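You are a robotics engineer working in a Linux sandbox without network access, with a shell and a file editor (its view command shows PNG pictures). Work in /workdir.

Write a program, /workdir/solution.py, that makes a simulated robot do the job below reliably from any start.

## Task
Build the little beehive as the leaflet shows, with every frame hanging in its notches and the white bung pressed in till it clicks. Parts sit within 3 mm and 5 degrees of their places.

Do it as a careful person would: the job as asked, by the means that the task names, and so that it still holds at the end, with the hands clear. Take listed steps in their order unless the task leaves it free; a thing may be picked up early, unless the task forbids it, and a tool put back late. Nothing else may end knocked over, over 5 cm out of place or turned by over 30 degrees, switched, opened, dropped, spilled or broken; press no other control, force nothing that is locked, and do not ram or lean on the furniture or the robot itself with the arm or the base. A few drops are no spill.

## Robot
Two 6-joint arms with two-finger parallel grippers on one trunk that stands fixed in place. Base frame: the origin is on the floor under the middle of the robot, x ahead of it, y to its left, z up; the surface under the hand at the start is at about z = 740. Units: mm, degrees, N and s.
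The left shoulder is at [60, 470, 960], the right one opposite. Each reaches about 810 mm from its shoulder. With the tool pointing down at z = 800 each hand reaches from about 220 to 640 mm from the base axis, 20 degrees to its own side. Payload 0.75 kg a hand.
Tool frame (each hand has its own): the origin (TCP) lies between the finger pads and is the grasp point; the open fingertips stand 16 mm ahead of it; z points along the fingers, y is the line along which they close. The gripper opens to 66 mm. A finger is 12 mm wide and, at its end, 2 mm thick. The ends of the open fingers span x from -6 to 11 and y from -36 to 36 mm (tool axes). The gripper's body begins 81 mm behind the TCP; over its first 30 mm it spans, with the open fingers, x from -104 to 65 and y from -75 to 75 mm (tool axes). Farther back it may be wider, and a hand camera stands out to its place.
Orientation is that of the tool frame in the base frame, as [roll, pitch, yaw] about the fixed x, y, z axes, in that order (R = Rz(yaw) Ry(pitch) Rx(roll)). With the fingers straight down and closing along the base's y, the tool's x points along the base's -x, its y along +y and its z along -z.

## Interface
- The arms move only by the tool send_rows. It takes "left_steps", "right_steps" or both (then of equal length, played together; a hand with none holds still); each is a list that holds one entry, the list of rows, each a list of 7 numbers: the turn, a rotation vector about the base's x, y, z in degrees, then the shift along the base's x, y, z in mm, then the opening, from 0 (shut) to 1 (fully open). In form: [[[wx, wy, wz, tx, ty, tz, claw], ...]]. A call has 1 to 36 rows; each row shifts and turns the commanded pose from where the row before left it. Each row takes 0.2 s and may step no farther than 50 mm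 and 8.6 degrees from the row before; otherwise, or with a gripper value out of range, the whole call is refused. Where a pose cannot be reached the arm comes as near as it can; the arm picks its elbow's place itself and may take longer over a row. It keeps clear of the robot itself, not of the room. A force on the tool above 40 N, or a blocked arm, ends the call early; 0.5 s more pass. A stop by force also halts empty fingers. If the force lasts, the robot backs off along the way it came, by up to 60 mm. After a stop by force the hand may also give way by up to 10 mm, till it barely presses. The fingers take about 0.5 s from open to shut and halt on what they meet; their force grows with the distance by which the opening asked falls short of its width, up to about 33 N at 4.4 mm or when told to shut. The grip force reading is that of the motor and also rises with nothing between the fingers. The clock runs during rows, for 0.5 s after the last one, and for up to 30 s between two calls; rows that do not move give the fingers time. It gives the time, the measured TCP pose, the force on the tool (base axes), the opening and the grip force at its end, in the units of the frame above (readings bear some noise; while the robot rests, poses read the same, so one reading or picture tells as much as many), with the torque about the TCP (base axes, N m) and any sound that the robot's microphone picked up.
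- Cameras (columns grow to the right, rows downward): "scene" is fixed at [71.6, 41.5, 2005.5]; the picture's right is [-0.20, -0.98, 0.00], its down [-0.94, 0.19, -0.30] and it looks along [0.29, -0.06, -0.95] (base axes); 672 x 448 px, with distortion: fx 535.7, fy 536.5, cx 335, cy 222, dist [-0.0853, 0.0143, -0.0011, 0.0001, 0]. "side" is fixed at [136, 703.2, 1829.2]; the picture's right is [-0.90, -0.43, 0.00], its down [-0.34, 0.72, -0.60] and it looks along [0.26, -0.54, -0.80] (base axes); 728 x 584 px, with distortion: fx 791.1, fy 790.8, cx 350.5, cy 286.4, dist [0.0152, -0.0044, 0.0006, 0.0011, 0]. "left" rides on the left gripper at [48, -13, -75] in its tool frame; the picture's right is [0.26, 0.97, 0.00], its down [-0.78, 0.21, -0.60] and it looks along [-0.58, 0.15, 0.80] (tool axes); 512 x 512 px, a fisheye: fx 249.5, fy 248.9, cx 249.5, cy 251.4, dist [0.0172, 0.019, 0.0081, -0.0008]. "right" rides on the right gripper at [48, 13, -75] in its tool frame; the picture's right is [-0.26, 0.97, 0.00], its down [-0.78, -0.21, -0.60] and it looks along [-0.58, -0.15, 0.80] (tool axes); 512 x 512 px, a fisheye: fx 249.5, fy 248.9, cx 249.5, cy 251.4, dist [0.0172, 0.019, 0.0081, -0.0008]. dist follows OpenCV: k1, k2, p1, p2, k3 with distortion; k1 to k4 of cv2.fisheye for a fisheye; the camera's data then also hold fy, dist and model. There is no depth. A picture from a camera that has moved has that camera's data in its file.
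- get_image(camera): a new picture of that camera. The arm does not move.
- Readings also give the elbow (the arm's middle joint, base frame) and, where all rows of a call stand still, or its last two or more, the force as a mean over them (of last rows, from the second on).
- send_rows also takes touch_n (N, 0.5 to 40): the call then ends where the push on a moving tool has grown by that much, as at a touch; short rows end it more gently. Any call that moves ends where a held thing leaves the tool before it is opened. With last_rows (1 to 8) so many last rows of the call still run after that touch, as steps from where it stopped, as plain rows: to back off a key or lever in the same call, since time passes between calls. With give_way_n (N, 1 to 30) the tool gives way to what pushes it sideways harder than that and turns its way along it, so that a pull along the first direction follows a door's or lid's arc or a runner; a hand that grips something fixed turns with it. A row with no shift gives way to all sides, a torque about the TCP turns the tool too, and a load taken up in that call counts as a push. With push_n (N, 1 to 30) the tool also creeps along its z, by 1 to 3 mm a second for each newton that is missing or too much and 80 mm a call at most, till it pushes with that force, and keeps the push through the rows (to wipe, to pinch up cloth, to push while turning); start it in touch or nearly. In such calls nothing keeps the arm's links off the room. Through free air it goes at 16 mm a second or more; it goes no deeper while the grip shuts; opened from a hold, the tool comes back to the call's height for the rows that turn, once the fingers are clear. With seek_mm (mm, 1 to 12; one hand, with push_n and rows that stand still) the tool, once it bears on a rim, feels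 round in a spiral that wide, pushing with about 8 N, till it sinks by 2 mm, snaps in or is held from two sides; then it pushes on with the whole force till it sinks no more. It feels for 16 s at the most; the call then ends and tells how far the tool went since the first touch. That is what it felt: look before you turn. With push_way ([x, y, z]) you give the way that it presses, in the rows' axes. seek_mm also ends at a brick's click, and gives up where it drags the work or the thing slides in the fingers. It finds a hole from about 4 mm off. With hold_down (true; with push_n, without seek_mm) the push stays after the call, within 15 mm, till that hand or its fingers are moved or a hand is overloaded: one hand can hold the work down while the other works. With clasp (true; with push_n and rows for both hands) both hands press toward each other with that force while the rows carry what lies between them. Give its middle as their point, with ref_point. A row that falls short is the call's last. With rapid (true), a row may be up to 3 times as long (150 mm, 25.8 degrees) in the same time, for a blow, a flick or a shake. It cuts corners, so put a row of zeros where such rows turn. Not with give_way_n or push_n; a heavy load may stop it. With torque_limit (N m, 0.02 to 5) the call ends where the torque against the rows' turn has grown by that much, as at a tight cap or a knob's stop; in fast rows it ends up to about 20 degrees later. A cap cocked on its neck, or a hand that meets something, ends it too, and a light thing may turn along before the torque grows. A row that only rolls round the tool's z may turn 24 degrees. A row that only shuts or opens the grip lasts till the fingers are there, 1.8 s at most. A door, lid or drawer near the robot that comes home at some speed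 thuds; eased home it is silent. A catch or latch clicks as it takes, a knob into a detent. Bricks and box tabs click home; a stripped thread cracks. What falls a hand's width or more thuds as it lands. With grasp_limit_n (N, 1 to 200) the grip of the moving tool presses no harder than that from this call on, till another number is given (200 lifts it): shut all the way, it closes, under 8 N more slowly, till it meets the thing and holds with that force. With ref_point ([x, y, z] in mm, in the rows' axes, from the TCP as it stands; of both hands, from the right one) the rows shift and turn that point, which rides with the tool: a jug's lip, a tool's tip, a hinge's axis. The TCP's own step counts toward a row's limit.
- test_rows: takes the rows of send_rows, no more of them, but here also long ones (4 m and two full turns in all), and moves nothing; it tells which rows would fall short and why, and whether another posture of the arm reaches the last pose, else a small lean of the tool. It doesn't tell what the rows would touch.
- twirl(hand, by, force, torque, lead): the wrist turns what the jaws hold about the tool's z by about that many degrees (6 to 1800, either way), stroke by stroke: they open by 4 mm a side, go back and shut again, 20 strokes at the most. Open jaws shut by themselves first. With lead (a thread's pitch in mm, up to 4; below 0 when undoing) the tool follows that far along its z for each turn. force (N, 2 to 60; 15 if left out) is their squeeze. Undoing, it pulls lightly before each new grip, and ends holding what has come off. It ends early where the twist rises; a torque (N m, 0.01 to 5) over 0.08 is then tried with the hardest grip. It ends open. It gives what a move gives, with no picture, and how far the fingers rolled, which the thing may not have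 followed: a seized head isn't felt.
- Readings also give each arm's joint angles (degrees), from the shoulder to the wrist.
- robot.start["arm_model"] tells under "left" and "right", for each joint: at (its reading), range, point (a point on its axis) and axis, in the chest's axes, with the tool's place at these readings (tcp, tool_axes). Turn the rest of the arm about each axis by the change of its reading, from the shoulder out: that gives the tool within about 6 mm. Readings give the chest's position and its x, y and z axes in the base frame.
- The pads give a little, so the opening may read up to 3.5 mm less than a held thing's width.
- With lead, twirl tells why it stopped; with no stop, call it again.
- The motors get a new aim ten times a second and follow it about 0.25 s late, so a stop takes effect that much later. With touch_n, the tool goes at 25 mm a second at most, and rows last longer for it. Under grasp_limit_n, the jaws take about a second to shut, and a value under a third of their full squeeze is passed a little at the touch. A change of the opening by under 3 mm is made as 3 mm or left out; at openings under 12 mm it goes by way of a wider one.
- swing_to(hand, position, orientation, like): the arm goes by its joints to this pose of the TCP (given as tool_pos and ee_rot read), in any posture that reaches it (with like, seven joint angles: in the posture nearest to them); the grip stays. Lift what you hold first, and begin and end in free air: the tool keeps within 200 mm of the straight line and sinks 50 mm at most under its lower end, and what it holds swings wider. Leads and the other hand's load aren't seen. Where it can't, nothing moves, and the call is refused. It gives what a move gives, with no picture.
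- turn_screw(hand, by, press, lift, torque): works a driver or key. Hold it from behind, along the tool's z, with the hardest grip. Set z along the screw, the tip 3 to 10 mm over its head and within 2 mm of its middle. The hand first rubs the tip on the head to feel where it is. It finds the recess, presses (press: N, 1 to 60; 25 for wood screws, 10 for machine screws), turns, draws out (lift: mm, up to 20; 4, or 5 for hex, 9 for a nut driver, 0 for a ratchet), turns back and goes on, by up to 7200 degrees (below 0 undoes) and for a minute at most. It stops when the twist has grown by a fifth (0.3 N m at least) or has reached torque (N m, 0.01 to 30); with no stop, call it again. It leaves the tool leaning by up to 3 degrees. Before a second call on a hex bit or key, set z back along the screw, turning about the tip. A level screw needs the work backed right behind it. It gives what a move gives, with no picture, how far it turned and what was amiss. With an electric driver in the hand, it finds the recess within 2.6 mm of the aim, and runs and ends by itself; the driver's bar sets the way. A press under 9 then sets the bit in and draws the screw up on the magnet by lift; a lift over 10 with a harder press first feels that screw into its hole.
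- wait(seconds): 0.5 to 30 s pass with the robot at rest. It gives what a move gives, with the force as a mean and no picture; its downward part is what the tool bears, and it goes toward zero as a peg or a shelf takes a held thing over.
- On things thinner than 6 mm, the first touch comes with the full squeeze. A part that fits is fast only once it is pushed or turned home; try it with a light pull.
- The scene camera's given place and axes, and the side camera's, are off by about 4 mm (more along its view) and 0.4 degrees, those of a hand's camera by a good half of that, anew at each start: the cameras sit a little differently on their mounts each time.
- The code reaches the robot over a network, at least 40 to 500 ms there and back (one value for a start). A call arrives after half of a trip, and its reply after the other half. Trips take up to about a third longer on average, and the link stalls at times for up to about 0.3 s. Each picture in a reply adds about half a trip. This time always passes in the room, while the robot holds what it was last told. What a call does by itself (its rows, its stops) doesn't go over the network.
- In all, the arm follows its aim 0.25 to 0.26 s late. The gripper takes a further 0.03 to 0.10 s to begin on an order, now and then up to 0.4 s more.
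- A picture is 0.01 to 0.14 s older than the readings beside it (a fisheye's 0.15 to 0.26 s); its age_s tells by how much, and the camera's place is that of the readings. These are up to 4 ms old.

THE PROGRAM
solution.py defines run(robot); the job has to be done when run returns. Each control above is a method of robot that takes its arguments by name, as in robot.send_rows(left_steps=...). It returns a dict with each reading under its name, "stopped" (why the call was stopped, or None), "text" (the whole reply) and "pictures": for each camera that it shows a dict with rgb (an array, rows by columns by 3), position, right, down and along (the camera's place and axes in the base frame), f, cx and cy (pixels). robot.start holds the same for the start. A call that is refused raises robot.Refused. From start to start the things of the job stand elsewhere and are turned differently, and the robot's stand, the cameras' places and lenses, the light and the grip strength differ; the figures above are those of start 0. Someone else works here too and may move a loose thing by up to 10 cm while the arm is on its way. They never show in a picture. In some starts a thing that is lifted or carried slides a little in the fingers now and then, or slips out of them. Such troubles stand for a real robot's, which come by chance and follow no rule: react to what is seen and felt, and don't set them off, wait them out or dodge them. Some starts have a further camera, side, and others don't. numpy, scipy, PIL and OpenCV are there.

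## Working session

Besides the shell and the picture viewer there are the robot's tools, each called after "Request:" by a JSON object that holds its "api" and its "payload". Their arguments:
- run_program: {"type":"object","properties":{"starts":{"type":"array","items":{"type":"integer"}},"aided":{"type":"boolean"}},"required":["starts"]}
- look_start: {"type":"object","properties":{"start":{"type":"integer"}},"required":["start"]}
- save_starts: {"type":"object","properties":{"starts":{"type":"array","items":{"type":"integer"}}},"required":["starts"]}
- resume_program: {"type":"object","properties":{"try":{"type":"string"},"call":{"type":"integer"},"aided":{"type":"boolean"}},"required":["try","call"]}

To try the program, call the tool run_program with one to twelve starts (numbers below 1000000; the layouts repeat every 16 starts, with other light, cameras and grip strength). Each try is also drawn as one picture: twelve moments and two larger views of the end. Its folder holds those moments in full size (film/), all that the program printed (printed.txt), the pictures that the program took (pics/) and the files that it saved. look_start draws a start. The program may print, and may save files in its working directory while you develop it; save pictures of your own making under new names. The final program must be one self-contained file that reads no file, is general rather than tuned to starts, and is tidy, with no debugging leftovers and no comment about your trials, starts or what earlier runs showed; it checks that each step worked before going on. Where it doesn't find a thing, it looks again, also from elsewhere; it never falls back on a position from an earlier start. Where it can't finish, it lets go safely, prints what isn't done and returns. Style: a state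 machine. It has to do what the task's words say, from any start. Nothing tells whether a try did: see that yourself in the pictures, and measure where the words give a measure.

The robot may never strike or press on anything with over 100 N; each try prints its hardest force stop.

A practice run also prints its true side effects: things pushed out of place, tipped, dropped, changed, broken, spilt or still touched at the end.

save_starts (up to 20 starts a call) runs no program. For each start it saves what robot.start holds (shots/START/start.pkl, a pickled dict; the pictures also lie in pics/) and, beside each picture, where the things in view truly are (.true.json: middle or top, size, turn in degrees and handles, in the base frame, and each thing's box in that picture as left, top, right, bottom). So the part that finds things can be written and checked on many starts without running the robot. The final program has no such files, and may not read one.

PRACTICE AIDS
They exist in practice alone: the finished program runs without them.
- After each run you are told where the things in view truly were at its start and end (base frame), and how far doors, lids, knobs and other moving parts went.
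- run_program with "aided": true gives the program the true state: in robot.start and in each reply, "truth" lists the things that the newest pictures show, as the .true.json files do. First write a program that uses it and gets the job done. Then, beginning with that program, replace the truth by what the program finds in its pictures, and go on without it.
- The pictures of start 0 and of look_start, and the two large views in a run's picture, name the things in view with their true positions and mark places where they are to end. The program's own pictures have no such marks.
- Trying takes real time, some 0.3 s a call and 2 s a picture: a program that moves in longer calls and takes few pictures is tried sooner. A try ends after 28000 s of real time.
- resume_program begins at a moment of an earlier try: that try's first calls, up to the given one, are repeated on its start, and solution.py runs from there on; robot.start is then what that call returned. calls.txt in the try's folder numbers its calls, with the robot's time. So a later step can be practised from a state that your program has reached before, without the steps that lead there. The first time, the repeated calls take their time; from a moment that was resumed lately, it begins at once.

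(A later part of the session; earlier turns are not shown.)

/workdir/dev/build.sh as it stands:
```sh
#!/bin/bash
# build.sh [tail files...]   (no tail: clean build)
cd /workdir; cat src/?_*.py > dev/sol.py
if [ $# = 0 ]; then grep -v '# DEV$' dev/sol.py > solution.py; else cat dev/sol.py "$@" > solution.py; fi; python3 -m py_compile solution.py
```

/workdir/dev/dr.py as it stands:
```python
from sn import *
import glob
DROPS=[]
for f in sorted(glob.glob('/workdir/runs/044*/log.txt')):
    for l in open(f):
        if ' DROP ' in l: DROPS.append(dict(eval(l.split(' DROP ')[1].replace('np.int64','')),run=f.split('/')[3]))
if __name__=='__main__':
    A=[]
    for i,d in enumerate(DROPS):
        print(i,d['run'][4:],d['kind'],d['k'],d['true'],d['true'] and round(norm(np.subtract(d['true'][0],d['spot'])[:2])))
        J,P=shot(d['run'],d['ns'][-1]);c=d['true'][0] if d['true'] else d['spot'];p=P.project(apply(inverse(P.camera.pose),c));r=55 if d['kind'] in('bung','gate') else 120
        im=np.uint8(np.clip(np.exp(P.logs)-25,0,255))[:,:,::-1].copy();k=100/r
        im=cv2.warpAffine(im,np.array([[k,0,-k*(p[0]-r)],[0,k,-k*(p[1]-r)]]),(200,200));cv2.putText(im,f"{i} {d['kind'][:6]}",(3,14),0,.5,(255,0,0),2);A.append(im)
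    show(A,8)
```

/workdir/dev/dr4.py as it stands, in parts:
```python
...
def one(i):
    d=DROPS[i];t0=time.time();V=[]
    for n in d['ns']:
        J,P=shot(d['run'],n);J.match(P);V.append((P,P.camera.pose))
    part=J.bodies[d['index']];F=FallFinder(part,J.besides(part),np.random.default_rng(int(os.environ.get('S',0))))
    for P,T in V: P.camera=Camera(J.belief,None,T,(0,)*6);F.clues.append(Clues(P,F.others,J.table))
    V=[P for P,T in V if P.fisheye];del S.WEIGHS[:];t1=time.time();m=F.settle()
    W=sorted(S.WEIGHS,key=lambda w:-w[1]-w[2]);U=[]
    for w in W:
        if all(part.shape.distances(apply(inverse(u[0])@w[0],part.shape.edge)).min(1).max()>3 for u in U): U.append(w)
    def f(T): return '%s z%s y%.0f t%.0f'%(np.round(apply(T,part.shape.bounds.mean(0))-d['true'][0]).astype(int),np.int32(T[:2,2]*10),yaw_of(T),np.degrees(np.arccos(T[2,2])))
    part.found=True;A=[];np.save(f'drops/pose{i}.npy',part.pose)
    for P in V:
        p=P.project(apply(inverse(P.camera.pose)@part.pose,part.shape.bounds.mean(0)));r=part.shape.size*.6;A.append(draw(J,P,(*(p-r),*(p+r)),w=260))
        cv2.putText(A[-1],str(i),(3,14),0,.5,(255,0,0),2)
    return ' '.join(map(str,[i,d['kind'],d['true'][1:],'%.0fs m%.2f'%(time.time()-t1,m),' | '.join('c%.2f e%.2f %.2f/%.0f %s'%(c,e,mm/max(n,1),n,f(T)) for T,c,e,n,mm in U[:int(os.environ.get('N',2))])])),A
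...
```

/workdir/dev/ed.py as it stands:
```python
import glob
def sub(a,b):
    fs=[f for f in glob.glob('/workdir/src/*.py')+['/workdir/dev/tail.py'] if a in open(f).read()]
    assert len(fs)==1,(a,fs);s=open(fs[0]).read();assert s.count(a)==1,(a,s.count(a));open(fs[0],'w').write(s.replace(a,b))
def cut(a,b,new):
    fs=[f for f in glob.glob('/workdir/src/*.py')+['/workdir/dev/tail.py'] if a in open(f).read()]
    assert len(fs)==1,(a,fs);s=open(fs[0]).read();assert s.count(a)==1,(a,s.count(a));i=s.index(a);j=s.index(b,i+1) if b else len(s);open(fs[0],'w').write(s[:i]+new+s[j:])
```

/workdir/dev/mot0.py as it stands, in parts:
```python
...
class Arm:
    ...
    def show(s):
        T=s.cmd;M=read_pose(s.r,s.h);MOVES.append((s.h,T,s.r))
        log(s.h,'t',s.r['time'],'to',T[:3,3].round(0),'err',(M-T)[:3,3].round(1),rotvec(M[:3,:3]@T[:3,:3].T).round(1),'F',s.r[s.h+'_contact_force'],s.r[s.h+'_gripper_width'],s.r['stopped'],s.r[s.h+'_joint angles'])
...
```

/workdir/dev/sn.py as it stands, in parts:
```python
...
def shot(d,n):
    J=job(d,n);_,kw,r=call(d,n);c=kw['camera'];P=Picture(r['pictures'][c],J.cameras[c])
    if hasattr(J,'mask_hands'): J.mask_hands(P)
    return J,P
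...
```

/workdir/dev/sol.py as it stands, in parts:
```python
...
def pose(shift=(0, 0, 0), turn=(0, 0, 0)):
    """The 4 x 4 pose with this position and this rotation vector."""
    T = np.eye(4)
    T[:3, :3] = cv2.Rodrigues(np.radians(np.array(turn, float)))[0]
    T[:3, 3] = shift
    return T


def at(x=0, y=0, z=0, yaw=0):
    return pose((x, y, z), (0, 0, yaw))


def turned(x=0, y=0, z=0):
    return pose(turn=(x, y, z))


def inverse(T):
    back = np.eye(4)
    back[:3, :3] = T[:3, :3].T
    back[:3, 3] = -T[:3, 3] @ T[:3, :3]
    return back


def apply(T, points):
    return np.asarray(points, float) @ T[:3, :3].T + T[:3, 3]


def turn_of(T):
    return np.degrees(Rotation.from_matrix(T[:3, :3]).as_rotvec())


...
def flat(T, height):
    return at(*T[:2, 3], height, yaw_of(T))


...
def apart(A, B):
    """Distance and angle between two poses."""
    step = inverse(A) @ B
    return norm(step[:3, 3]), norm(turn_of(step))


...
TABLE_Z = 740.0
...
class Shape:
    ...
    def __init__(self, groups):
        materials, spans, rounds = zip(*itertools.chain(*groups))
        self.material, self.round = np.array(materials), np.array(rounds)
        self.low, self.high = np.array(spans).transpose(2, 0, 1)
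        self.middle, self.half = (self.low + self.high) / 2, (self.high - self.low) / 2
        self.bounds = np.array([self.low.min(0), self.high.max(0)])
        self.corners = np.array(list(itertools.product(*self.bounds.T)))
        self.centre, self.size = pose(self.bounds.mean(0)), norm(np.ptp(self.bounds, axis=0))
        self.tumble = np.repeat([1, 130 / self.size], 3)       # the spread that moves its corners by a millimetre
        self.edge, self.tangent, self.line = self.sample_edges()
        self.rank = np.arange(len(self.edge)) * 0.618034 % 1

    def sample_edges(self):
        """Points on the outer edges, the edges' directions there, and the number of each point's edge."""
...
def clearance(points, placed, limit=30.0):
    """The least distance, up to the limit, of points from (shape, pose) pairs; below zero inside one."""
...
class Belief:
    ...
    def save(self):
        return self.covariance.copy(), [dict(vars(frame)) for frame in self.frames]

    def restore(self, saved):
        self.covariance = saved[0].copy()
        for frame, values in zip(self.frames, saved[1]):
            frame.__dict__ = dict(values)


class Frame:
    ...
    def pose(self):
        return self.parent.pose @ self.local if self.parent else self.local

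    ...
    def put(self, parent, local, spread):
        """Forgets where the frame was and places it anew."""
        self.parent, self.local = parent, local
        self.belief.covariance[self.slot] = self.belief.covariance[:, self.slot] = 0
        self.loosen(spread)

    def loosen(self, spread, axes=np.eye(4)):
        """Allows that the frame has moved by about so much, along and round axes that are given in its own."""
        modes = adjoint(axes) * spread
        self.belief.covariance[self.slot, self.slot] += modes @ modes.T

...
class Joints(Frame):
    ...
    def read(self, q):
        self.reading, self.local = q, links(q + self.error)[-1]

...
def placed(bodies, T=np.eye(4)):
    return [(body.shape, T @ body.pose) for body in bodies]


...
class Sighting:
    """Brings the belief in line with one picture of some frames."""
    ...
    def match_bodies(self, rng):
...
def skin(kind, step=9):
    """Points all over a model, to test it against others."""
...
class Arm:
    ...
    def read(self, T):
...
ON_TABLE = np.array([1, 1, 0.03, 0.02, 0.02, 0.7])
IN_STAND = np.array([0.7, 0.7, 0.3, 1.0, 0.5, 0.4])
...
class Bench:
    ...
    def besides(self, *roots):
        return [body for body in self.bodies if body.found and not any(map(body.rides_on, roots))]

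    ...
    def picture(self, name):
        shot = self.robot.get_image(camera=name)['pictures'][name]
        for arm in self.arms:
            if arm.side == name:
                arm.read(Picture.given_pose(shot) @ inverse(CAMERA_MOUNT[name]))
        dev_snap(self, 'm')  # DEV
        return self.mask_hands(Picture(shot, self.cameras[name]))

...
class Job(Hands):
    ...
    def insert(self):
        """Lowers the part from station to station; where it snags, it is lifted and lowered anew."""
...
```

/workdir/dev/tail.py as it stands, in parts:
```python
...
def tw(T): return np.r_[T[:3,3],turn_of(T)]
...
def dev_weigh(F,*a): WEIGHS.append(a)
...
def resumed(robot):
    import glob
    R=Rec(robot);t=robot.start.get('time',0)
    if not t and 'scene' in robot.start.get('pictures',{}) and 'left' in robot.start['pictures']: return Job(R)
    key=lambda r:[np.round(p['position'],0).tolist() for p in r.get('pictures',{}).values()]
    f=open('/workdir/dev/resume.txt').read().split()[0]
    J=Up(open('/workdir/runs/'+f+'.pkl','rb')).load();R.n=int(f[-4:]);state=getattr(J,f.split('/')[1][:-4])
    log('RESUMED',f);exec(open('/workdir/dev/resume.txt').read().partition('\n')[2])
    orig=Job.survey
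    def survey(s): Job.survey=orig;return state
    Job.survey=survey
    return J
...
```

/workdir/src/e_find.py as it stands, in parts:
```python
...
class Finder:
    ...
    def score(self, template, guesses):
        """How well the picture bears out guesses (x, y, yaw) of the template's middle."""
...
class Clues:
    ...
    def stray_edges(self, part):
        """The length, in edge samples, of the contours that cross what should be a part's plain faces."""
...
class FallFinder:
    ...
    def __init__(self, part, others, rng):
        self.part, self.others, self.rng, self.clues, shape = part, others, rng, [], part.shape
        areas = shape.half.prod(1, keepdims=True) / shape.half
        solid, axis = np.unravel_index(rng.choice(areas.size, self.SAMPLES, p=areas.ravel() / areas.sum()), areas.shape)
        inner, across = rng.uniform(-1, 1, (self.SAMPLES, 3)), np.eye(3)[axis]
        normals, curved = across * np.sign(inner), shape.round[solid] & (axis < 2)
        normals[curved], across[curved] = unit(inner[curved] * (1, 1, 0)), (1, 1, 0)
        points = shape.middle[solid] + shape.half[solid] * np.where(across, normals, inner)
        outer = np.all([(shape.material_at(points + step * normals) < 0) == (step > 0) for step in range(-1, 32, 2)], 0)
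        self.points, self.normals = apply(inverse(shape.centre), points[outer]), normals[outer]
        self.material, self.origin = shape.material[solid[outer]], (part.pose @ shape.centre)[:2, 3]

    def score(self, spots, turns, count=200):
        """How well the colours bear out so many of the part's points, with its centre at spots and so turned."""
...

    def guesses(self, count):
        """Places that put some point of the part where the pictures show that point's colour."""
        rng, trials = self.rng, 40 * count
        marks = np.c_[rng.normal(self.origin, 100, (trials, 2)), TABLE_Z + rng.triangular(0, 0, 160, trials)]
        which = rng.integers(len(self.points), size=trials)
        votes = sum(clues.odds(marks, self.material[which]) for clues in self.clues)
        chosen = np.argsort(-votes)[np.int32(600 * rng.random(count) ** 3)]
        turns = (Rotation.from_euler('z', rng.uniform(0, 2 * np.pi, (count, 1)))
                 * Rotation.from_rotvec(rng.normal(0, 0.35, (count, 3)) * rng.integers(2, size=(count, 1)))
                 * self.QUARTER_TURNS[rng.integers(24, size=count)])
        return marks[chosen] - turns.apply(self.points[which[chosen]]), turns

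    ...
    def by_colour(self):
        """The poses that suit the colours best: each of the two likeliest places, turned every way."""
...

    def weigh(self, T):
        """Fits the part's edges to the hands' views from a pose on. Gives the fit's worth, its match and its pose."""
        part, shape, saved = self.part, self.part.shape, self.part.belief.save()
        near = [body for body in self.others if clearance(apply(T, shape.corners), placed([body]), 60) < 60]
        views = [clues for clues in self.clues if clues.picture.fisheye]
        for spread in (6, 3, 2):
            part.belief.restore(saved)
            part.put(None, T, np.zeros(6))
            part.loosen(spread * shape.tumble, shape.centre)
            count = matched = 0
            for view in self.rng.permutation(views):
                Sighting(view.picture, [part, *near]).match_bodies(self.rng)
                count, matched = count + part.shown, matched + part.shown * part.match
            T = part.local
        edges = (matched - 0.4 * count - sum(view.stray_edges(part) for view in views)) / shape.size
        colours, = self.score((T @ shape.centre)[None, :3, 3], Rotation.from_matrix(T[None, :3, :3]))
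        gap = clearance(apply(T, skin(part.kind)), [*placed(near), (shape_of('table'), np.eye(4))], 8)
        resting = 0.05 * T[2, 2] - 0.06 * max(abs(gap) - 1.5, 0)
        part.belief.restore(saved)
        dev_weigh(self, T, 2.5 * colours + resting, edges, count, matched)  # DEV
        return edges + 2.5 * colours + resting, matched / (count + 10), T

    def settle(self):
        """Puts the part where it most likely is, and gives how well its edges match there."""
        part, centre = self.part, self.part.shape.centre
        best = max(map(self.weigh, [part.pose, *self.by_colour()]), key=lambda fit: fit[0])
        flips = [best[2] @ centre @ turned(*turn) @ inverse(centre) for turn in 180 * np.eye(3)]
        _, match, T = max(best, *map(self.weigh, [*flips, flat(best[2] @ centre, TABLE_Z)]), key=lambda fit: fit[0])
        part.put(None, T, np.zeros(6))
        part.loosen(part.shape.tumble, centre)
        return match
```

```bash
cd /workdir/dev; export OMP_NUM_THREADS=1 OPENBLAS_NUM_THREADS=1; cat > /tmp/e.py <<'E'
import sys;sys.path.insert(0,'/workdir/dev')
from ed import *
sub('''        self.edge, self.tangent, self.line = self.sample_edges()
''','''        self.mass_centre = np.average(self.middle, 0, self.half.prod(1))
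        self.edge, self.tangent, self.line = self.sample_edges()
''')
sub("self.material, self.origin = shape.material[solid[outer]], (part.pose @ shape.centre)[:2, 3]",
    "self.material, self.last, self.origin = shape.material[solid[outer]], part.pose, part.pose[:2, 3]")
cut("    def weigh(self, T):",None,'''    def tipped(self, T):
        """The pose into which the part would tip from this one on the bare table."""
        shape, turn = self.part.shape, pose(turn=turn_of(T))
        points = shape.edge - shape.mass_centre
        for step in np.geomspace(8, 0.2, 16):
            turns = [turn] + [turned(*tilt) @ turn for tilt in self.rng.normal(0, step, (12, 2))]
            turn = max(turns, key=lambda turn: apply(turn, points)[:, 2].min())
        height = TABLE_Z - apply(turn, points)[:, 2].min()
        return at(*apply(T, shape.mass_centre)[:2], height) @ turn @ pose(-shape.mass_centre)

    def fit(self, T, propped):
        """Fits the part's edges to the hands' views from a pose on, as it lies on the table or is propped on things."""
        part, shape, saved = self.part, self.part.shape, self.part.belief.save()
        near = [body for body in self.others if clearance(apply(T, shape.corners), placed([body]), 60) < 60]
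        views = [clues for clues in self.clues if clues.picture.fisheye]
        T, freedom = (T, shape.tumble) if propped else (self.tipped(T), shape.tumble * ON_TABLE)
        for spread in (6, 3, 2):
            part.belief.restore(saved)
            part.put(None, T, 0.3 * shape.tumble)
            part.loosen(spread * freedom, shape.centre @ pose(turn=-turn_of(T)))
            count = matched = 0
            for view in self.rng.permutation(views):
                Sighting(view.picture, [part, *near]).match_bodies(self.rng)
                count, matched = count + part.shown, matched + part.shown * part.match
            T = part.local
        edges = (matched - 0.4 * count - sum(view.stray_edges(part) for view in views)) / shape.size
        colours, = self.score((T @ shape.centre)[None, :3, 3], Rotation.from_matrix(T[None, :3, :3]))
        gap = abs(clearance(apply(T, skin(part.kind)), placed(near), 8))
        likely = 0.1 * np.cos(np.radians(apart(self.last, T)[1])) - 0.06 * propped * max(gap, 1.5)
        part.belief.restore(saved)
        dev_weigh(self, T, 2.5 * colours + likely, edges, count, matched)  # DEV
        return edges + 2.5 * colours + likely, matched / (count + 10), T

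    def best_fit(self, poses, *rivals):
        fits = itertools.starmap(self.fit, itertools.product(poses, (False, True)))
        return max(*fits, *rivals, key=lambda fit: fit[0])

    def settle(self):
        """Puts the part where it most likely is, and gives how well its edges match there."""
        part, centre = self.part, self.part.shape.centre
        best = self.best_fit([part.pose, *self.by_colour()])
        _, match, T = self.best_fit([best[2] @ centre @ turned(*turn) @ inverse(centre) for turn in 180 * np.eye(3)], best)
        part.put(None, T, np.zeros(6))
        part.loosen(part.shape.tumble, centre)
        return match
''')
E
python3 /tmp/e.py; ./build.sh dev/tail.py
python3 dr4.py 0 4 5 6 10 12 16 17 18 20 21 23 25 26 28 30 31 35 | cut -c1-170; S=1 N=1 python3 dr4.py 0 5 6 10 12 14 21 25 26 29 30 31 32 33 35
```

```text
0 bung (-105.0, 90) 7s m0.73 c0.58 e0.50 0.88/49 [ 8 11  0] z[-9  2] y78 t90 | c0.58 e0.13 0.56/47 [ 7 12  0] z[-9  0] y-87 t90
4 entrance wall (-103.0, 0) 12s m0.73 c0.54 e0.57 0.76/252 [ 2 13  0] z[0 0] y-102 t0 | c0.56 e0.21 0.62/214 [ 2 13 -8] z[0 0] y-102 t0
5 bung (128.0, 0) 10s m0.78 c0.83 e0.38 0.99/38 [ 2  3 -1] z[0 0] y64 t0 | c0.73 e0.11 0.64/43 [2 8 0] z[0 0] y64 t180
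6 feeder (-128.0, 90) 10s m0.86 c0.77 e0.53 0.91/172 [3 2 0] z[-6 -7] y-101 t90 | c0.77 e0.45 0.85/218 [ 3  4 -1] z[6 7] y158 t90
10 bung (157.0, 180) 8s m0.82 c0.54 e0.53 0.96/58 [9 2 0] z[0 0] y53 t180 | c0.47 e-0.27 0.55/48 [4 1 5] z[-8  4] y-118 t90
12 bung (-129.0, 90) 7s m0.75 c0.72 e0.45 0.91/48 [2 1 0] z[-8  5] y-127 t90 | c0.51 e0.05 0.73/51 [-2  5  0] z[ 7 -6] y51 t90
16 entrance wall (-168.0, 95) 19s m0.79 c0.98 e0.52 0.82/226 [5 0 0] z[-1  9] y-168 t96 | c1.08 e0.28 0.59/306 [3 1 7] z[-1  9] y12 t96
17 feeder (155.0, 90) 11s m0.85 c1.28 e0.65 0.89/213 [ 3 -1 -1] z[-9  4] y62 t90 | c1.25 e0.49 0.86/218 [ 4 -1 -1] z[ 9 -4] y-41 t90
18 gate (-90.0, 90) 7s m0.76 c0.04 e0.63 0.82/121 [4 0 0] z[9 0] y-91 t90 | c-0.06 e-0.30 0.55/130 [4 0 0] z[-9  0] y89 t90
20 end wall (-90.0, 9) 14s m0.89 c0.36 e0.61 0.94/171 [ 4 -1  0] z[-1  0] y-90 t9 | c0.04 e0.07 0.66/143 [ 3 -7 -8] z[0 9] y170 t92
21 bung (27.0, 0) 5s m0.65 c0.99 e0.39 0.79/48 [2 3 4] z[1 7] y-37 t52 | c0.91 e0.13 0.54/54 [5 5 5] z[-9  0] y-92 t89
23 gate (31.0, 96) 9s m0.67 c0.56 e0.50 0.73/107 [ 4  4 -1] z[ 1 -9] y34 t97 | c0.31 e-0.12 0.33/71 [  7   3 -23] z[ 0 -9] y5 t90
25 side wall (-90.0, 22) 14s m0.57 c0.01 e0.16 0.59/299 [-3  3 -1] z[-4  0] y-90 t29 | c0.26 e-0.33 0.33/213 [  0  12 -10] z[-4  0] y-90 t28
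26 bung (79.0, 0) 8s m0.74 c0.85 e0.48 0.90/46 [-12   6   0] z[0 0] y-144 t0 | c0.86 e0.32 0.70/50 [-12   5   5] z[-6  7] y-142 t90
28 gate (-176.0, 69) 8s m0.75 c0.35 e0.40 0.88/57 [-11   7   1] z[0 9] y-176 t66 | c0.43 e0.29 0.88/43 [-10   8  -2] z[0 9] y-175 t65
30 side wall (-87.0, 0) 11s m0.90 c0.37 e-0.03 0.95/220 [-9  6  0] z[0 0] y-87 t0 | c0.29 e-0.49 0.15/229 [  2   4 -10] z[-4  0] y-89 t25
31 bung (107.0, 0) 12s m0.44 c0.36 e0.11 0.70/17 [ 4 -9  5] z[-8  4] y-118 t90 | c0.27 e0.19 0.96/16 [ 5 -9  0] z[0 0] y139 t180
35 side wall (-90.0, 0) 12s m0.75 c0.26 e0.28 0.79/190 [ 3 -8 -1] z[0 0] y-90 t1 | c0.08 e0.06 0.62/195 [ 3 -7 -1] z[0 0] y90 t1
0 bung (-105.0, 90) 6s m0.73 c0.68 e0.50 0.88/48 [ 8 11  0] z[-9  2] y78 t90
5 bung (128.0, 0) 9s m0.77 c0.66 e0.39 0.98/36 [ 2  3 -1] z[0 0] y79 t0
6 feeder (-128.0, 90) 9s m0.89 c0.87 e0.53 0.94/172 [3 2 0] z[-6 -7] y-77 t90
10 bung (157.0, 180) 8s m0.81 c0.52 e0.53 0.94/58 [9 2 0] z[0 0] y73 t180
12 bung (-129.0, 90) 7s m0.77 c0.65 e0.51 0.92/50 [2 1 0] z[-7  6] y-130 t90
14 gate (-65.0, 180) 12s m0.79 c0.53 e0.71 0.85/130 [3 0 0] z[0 0] y-65 t179
21 bung (27.0, 0) 5s m0.50 c1.02 e0.22 0.60/52 [4 5 4] z[-7  1] y14 t53
25 side wall (-90.0, 22) 13s m0.51 c0.00 e-0.01 0.52/314 [-3 -2  7] z[-4  0] y-90 t30
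26 bung (79.0, 0) 7s m0.59 c0.91 e0.32 0.71/48 [-15   7   4] z[ 9 -1] y-95 t91
29 frame (-100.0, 38) 13s m0.75 c0.22 e0.29 0.78/287 [-10   7   0] z[-6  1] y-100 t38
30 side wall (-87.0, 0) 11s m0.90 c0.30 e-0.03 0.95/220 [-9  6  0] z[0 0] y-87 t0
31 bung (107.0, 0) 13s m0.57 c0.36 e0.18 0.98/14 [ 2 -7  0] z[0 0] y136 t0
32 crown board (106.0, 17) 13s m0.85 c0.60 e0.54 0.88/375 [-1 -7 -1] z[-2  0] y106 t17
33 gate (-81.0, 69) 16s m0.86 c0.84 e0.92 0.93/120 [ 2 -8 -1] z[-9  0] y-80 t68
35 side wall (-90.0, 0) 13s m0.73 c0.24 e0.25 0.76/189 [ 2 -8 -1] z[0 0] y-90 t0
```

```bash
cd /workdir/dev; export OMP_NUM_THREADS=1 OPENBLAS_NUM_THREADS=1; cat > /tmp/t.py <<'E'
import sys;sys.path.insert(0,'/workdir/dev')
from dr4 import *
s,A=one(21);d=DROPS[21]
for i,(T,c,e,n,m) in enumerate(S.WEIGHS): print(i%2,'%.2f %.2f %.2f/%.0f'%(c,e,m/max(n,1),n),np.round(apply(T,(0,0,10))-d['true'][0]),'t%.0f'%np.degrees(np.arccos(T[2,2])))
show(A)
E
python3 /tmp/t.py
```

```text
0 -1.13 -0.38 0.01/45 [40.0 24.0 -0.0] t0
1 -1.10 -0.57 0.09/35 [ 40.0  24.0 158.0] t1
0 0.82 -0.13 0.43/62 [ 2.0  6.0 -0.0] t179
1 0.52 0.15 0.54/56 [1.0 4.0 6.0] t139
0 0.73 0.11 0.57/63 [7.0 1.0 0.0] t177
1 0.51 0.18 0.58/55 [1.0 5.0 6.0] t141
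0 0.67 0.01 0.47/67 [ 7.0  1.0 -0.0] t180
1 0.57 0.20 0.66/56 [5.0 6.0 5.0] t130
0 0.80 -0.04 0.44/69 [ 2.0  6.0 -0.0] t180
1 0.53 0.20 0.62/60 [5.0 5.0 4.0] t131
0 0.74 -0.00 0.48/64 [ 7.0  1.0 -0.0] t180
1 0.28 0.03 0.55/58 [ 2.0  5.0 10.0] t157
0 0.84 0.05 0.52/66 [ 6.0  2.0 -0.0] t180
1 0.45 0.23 0.60/62 [1.0 4.0 7.0] t140
0 0.71 -0.13 0.43/61 [ 2.0  6.0 -0.0] t180
1 0.47 0.24 0.60/63 [1.0 4.0 7.0] t140
0 0.95 0.18 0.59/49 [2.0 4.0 4.0] t53
1 0.43 0.34 0.76/50 [2.0 4.0 5.0] t47
0 0.82 -0.07 0.41/66 [ 2.0  6.0 -0.0] t180
1 0.51 0.22 0.61/63 [6.0 4.0 4.0] t157
0 0.73 -0.12 0.41/67 [ 2.0  6.0 -0.0] t180
1 0.40 0.40 0.74/55 [2.0 5.0 7.0] t142
0 0.82 -0.11 0.42/67 [ 2.0  6.0 -0.0] t180
1 0.46 0.18 0.61/61 [5.0 6.0 4.0] t131
0 0.82 -0.13 0.40/64 [ 2.0  6.0 -0.0] t180
1 0.49 0.25 0.62/54 [2.0 5.0 6.0] t143
0 0.84 0.03 0.52/66 [ 6.0  2.0 -0.0] t180
1 0.42 0.34 0.67/62 [1.0 5.0 7.0] t141
0 0.88 -0.00 0.48/53 [2.0 7.0 5.0] t90
1 0.53 0.26 0.64/57 [3.0 6.0 3.0] t111
0 0.92 0.36 0.77/47 [2.0 4.0 4.0] t52
1 0.37 0.31 0.79/47 [1.0 4.0 6.0] t44
0 0.91 0.13 0.54/54 [5.0 5.0 5.0] t89
1 0.41 0.30 0.72/45 [4.0 4.0 5.0] t61
0 0.83 -0.11 0.41/67 [ 3.0  5.0 -0.0] t180
1 0.34 0.24 0.64/60 [5.0 6.0 4.0] t130
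0 0.84 -0.16 0.39/65 [4.0 5.0 1.0] t175
1 0.30 0.24 0.66/53 [3.0 6.0 5.0] t137
0 0.99 0.39 0.79/48 [2.0 4.0 4.0] t52
1 0.45 0.38 0.81/46 [1.0 4.0 6.0] t43
```

```bash
cd /workdir/dev; export OMP_NUM_THREADS=1 OPENBLAS_NUM_THREADS=1; cat > /tmp/e.py <<'E'
import sys;sys.path.insert(0,'/workdir/dev')
from ed import *
sub("matched - 0.4 * count","matched - 0.55 * count")
sub("""        _, match, T = self.best_fit([best[2] @ centre @ turned(*turn) @ inverse(centre) for turn in 180 * np.eye(3)], best)
""","""        flips = [best[2] @ centre @ turned(*turn) @ inverse(centre) for turn in 180 * np.eye(3)]
        _, match, T = self.best_fit([*flips, flat(best[2] @ centre, TABLE_Z)], best)
""")
E
python3 /tmp/e.py; ./build.sh dev/tail.py
python3 dr4.py 0 4 5 6 10 12 16 17 21 23 25 26 30 31 | cut -c1-170; S=1 N=1 python3 dr4.py 21 25 26 31; S=2 N=1 python3 dr4.py 21 25 26 30
```

```text
0 bung (-105.0, 90) 7s m0.73 c0.58 e0.34 0.88/49 [ 8 11  0] z[-9  2] y78 t90 | c0.58 e-0.02 0.56/47 [ 7 12  0] z[-9  0] y-87 t90
4 entrance wall (-103.0, 0) 13s m0.73 c0.54 e0.32 0.76/252 [ 2 13  0] z[0 0] y-102 t0 | c0.56 e-0.00 0.62/214 [ 2 13 -8] z[0 0] y-102 t0
5 bung (128.0, 0) 9s m0.78 c0.83 e0.26 0.99/38 [ 2  3 -1] z[0 0] y64 t0 | c0.73 e-0.03 0.64/43 [2 8 0] z[0 0] y64 t180
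6 feeder (-128.0, 90) 10s m0.86 c0.77 e0.35 0.91/172 [3 2 0] z[-6 -7] y-101 t90 | c0.77 e0.22 0.85/218 [ 3  4 -1] z[6 7] y158 t90
10 bung (157.0, 180) 8s m0.82 c0.54 e0.34 0.96/58 [9 2 0] z[0 0] y53 t180 | c0.47 e-0.42 0.55/48 [4 1 5] z[-8  4] y-118 t90
12 bung (-129.0, 90) 8s m0.75 c0.72 e0.30 0.91/48 [2 1 0] z[-8  5] y-127 t90 | c0.51 e-0.11 0.73/51 [-2  5  0] z[ 7 -6] y51 t90
16 entrance wall (-168.0, 95) 20s m0.79 c0.98 e0.29 0.82/226 [5 0 0] z[-1  9] y-168 t96 | c1.08 e-0.03 0.59/306 [3 1 7] z[-1  9] y12 t96
17 feeder (155.0, 90) 12s m0.85 c1.28 e0.42 0.89/213 [ 3 -1 -1] z[-9  4] y62 t90 | c1.25 e0.26 0.86/218 [ 4 -1 -1] z[ 9 -4] y-41 t90
21 bung (27.0, 0) 5s m0.65 c0.99 e0.23 0.79/48 [2 3 4] z[1 7] y-37 t52 | c0.76 e0.25 0.89/49 [ 4  3 -1] z[0 0] y139 t0
23 gate (31.0, 96) 9s m0.67 c0.56 e0.27 0.73/107 [ 4  4 -1] z[ 1 -9] y34 t97 | c0.31 e-0.28 0.33/71 [  7   3 -23] z[ 0 -9] y5 t90
25 side wall (-90.0, 22) 14s m0.32 c0.15 e-0.17 0.35/124 [-7  9 -6] z[0 0] y-90 t0 | c0.01 e-0.04 0.59/299 [-3  3 -1] z[-4  0] y-90 t29
26 bung (79.0, 0) 8s m0.74 c0.85 e0.34 0.90/46 [-12   6   0] z[0 0] y-144 t0 | c0.86 e0.16 0.70/50 [-12   5   5] z[-6  7] y-142 t90
30 side wall (-87.0, 0) 12s m0.91 c0.37 e-0.18 0.95/220 [-9  6  0] z[0 0] y-87 t0 | c0.35 e-0.69 0.45/202 [-8  6 -8] z[0 0] y92 t2
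31 bung (107.0, 0) 13s m0.44 c0.36 e0.06 0.70/17 [ 4 -9  5] z[-8  4] y-118 t90 | c0.27 e0.14 0.96/16 [ 5 -9  0] z[0 0] y139 t180
21 bung (27.0, 0) 5s m0.50 c1.02 e0.05 0.60/52 [4 5 4] z[-7  1] y14 t53
25 side wall (-90.0, 22) 14s m0.65 c-0.04 e-0.06 0.70/124 [-24   5 -51] z[-9  0] y90 t90
26 bung (79.0, 0) 8s m0.59 c0.91 e0.17 0.71/48 [-15   7   4] z[ 9 -1] y-95 t91
31 bung (107.0, 0) 14s m0.57 c0.36 e0.13 0.98/14 [ 2 -7  0] z[0 0] y136 t0
21 bung (27.0, 0) 5s m0.76 c1.05 e0.31 0.91/48 [ 4  4 -1] z[0 0] y43 t0
25 side wall (-90.0, 22) 16s m0.62 c-0.09 e0.00 0.67/114 [-24 -15 -51] z[-9  0] y-90 t90
26 bung (79.0, 0) 8s m0.71 c1.06 e0.28 0.86/46 [-12   9   4] z[-6 -4] y-104 t53
30 side wall (-87.0, 0) 13s m0.91 c0.41 e-0.18 0.95/220 [-9  6  0] z[0 0] y-87 t0
```

```bash
cd /workdir/dev; export OMP_NUM_THREADS=1 OPENBLAS_NUM_THREADS=1; cat > /tmp/e.py <<'E'
import sys;sys.path.insert(0,'/workdir/dev')
from ed import *
cut("        colours, = self.score((T @ shape.centre)","    def best_fit(",'''        colours = min(self.colour_score(T) / self.top_score, 0.7)
        gap = abs(clearance(apply(T, skin(part.kind)), placed(near), 8))
        likely = 0.05 * (T[2, 2] + np.cos(np.radians(apart(self.last, T)[1])) - propped * max(gap, 1.5))
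        part.belief.restore(saved)
        dev_weigh(self, T, colours + likely, edges, count, matched)  # DEV
        return edges + colours + likely, matched / (count + 10), T

''')
sub("""        part, centre = self.part, self.part.shape.centre
        best = self.best_fit([part.pose, *self.by_colour()])""","""        part, centre, poses = self.part, self.part.shape.centre, self.by_colour()
        self.top_score = max(self.colour_score(poses[0]), 0.02)
        best = self.best_fit([part.pose, *poses])""")
sub("""    def guesses(self, count):
        \"\"\"Places that put some point of the part""","""    def colour_score(self, T):
        return self.score((T @ self.part.shape.centre)[None, :3, 3], Rotation.from_matrix(T[None, :3, :3]))[0]

    def guesses(self, count):
        \"\"\"Places that put some point of the part""")
sub("self.part, self.others, self.rng, self.clues, shape = part, others, rng, [], part.shape","self.part, self.others, self.rng, self.clues, self.top_score, shape = part, others, rng, [], 1, part.shape")
E
python3 /tmp/e.py; ./build.sh dev/tail.py
python3 - <<'E'
s=open('dr4.py').read()
s=s.replace("J,P=shot(d['run'],n);J.match(P);V.append((P,P.camera.pose))","""J,P=shot(d['run'],n)
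        for b in J.besides():
            if b.parent and apart(b.pose,J.bodies[d['index']].pose)[0]<200: b.loosen(4*IN_STAND)
        J.match(P);V.append((P,P.camera.pose))
        if os.environ.get('V'): print([(b.kind,tw(b.local),round(b.match,2)) for b in J.besides() if 'wall' in b.kind])""")
open('dr4.py','w').write(s)
E
for S in 0 1 2; do S=$S N=1 python3 dr4.py 21 25 26 31 30 5; done; V=1 N=5 python3 dr4.py 25
```

```text
21 bung (27.0, 0) 5s m0.65 c0.76 e0.23 0.79/48 [2 3 4] z[1 7] y-37 t52
25 side wall (-90.0, 22) 16s m0.84 c0.72 e0.11 0.88/248 [ 2  5 -1] z[-3  0] y-90 t22
26 bung (79.0, 0) 8s m0.74 c0.80 e0.34 0.90/46 [-12   6   0] z[0 0] y-144 t0
31 bung (107.0, 0) 14s m0.57 c0.71 e0.13 1.00/13 [ 2 -8  0] z[0 0] y-118 t0
30 side wall (-87.0, 0) 12s m0.90 c0.72 e-0.18 0.94/221 [-9  6  0] z[0 0] y-87 t0
5 bung (128.0, 0) 10s m0.77 c0.73 e0.28 0.98/36 [2 3 0] z[0 0] y-27 t0
21 bung (27.0, 0) 6s m0.74 c0.67 e0.29 0.89/49 [ 4  3 -1] z[0 0] y14 t0
25 side wall (-90.0, 22) 16s m0.84 c0.72 e0.11 0.87/248 [ 2  5 -1] z[-3  0] y-90 t22
26 bung (79.0, 0) 8s m0.74 c0.71 e0.34 0.90/46 [-12   6   0] z[0 0] y-144 t0
31 bung (107.0, 0) 14s m0.62 c0.76 e0.16 0.95/19 [ 1 -9  4] z[-1  7] y157 t53
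30 side wall (-87.0, 0) 13s m0.22 c0.49 e-0.55 0.25/107 [ -3  25 -53] z[-9  0] y-87 t90
5 bung (128.0, 0) 10s m0.76 c0.71 e0.25 0.98/35 [ 2  3 -1] z[0 0] y6 t0
21 bung (27.0, 0) 5s m0.76 c0.76 e0.31 0.91/48 [ 4  4 -1] z[0 0] y43 t0
25 side wall (-90.0, 22) 16s m0.18 c0.69 e-0.53 0.19/138 [-14   1 -51] z[ 9 -1] y-97 t90
26 bung (79.0, 0) 8s m0.74 c0.80 e0.34 0.90/46 [-12   6   0] z[0 0] y-144 t0
31 bung (107.0, 0) 13s m0.59 c0.80 e0.14 1.00/14 [ 2 -7  0] z[0 0] y140 t0
30 side wall (-87.0, 0) 13s m0.90 c0.72 e-0.18 0.94/221 [-9  6  0] z[0 0] y-87 t0
5 bung (128.0, 0) 10s m0.77 c0.70 e0.30 0.97/39 [2 3 0] z[0 0] y-75 t0
[('side wall', array([-0.8,  0.1,  7.8, -2.4, -0.1, -0.2]), np.float64(0.56)), ('end wall', array([ 67.8, -52.1,   8.0,  -0.6,  -0.0,   0.4]), np.float64(0.81)), ('entrance wall', array([-67.8, -52.1,   7.9,  -0.3,   0.4,   0.1]), np.float64(0.72))]
[('side wall', array([ 0.3,  0.4,  7.7, -0.3, -0.0, -0.1]), np.float64(0.0)), ('end wall', array([ 67.8, -52.1,   7.9,   0.5,   0.0,   0.3]), np.float64(0.81)), ('entrance wall', array([-68.1, -50.9,   8.0,   0.9,  -0.1,  -0.8]), np.float64(0.66))]
[('side wall', array([ 0.5, -2.0,  7.6,  7.5, -1.2, -0.3]), np.float64(0.72)), ('end wall', array([ 67.7, -51.2,   8.0,   0.4,   0.1,  -0.1]), np.float64(0.82)), ('entrance wall', array([-68.3, -51.0,   7.9,   0.6,   0.2,   0.2]), np.float64(0.86))]
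[('side wall', array([ 0.4, -0.4,  7.7,  8.6, -0.3,  0.1]), np.float64(0.76)), ('end wall', array([ 68.1, -51.6,   7.9,   0.5,  -0.1,  -0.2]), np.float64(0.81)), ('entrance wall', array([-68.2, -52.5,   8.1,  -0.2,  -0.1,  -0.2]), np.float64(0.84))]
25 side wall (-90.0, 22) 15s m0.84 c0.72 e0.11 0.88/248 [ 2  5 -1] z[-3  0] y-90 t22 | c0.65 e-0.16 0.66/124 [-24  -3 -51] z[-9  0] y90 t90 | c0.62 e-0.27 0.62/256 [ 3  5 -1] z[-3  0] y90 t23 | c0.79 e-0.55 0.48/192 [  0   3 -10] z[-4  0] y-90 t28 | c0.53 e-0.32 0.79/208 [3 5 0] z[3 0] y90 t158
```

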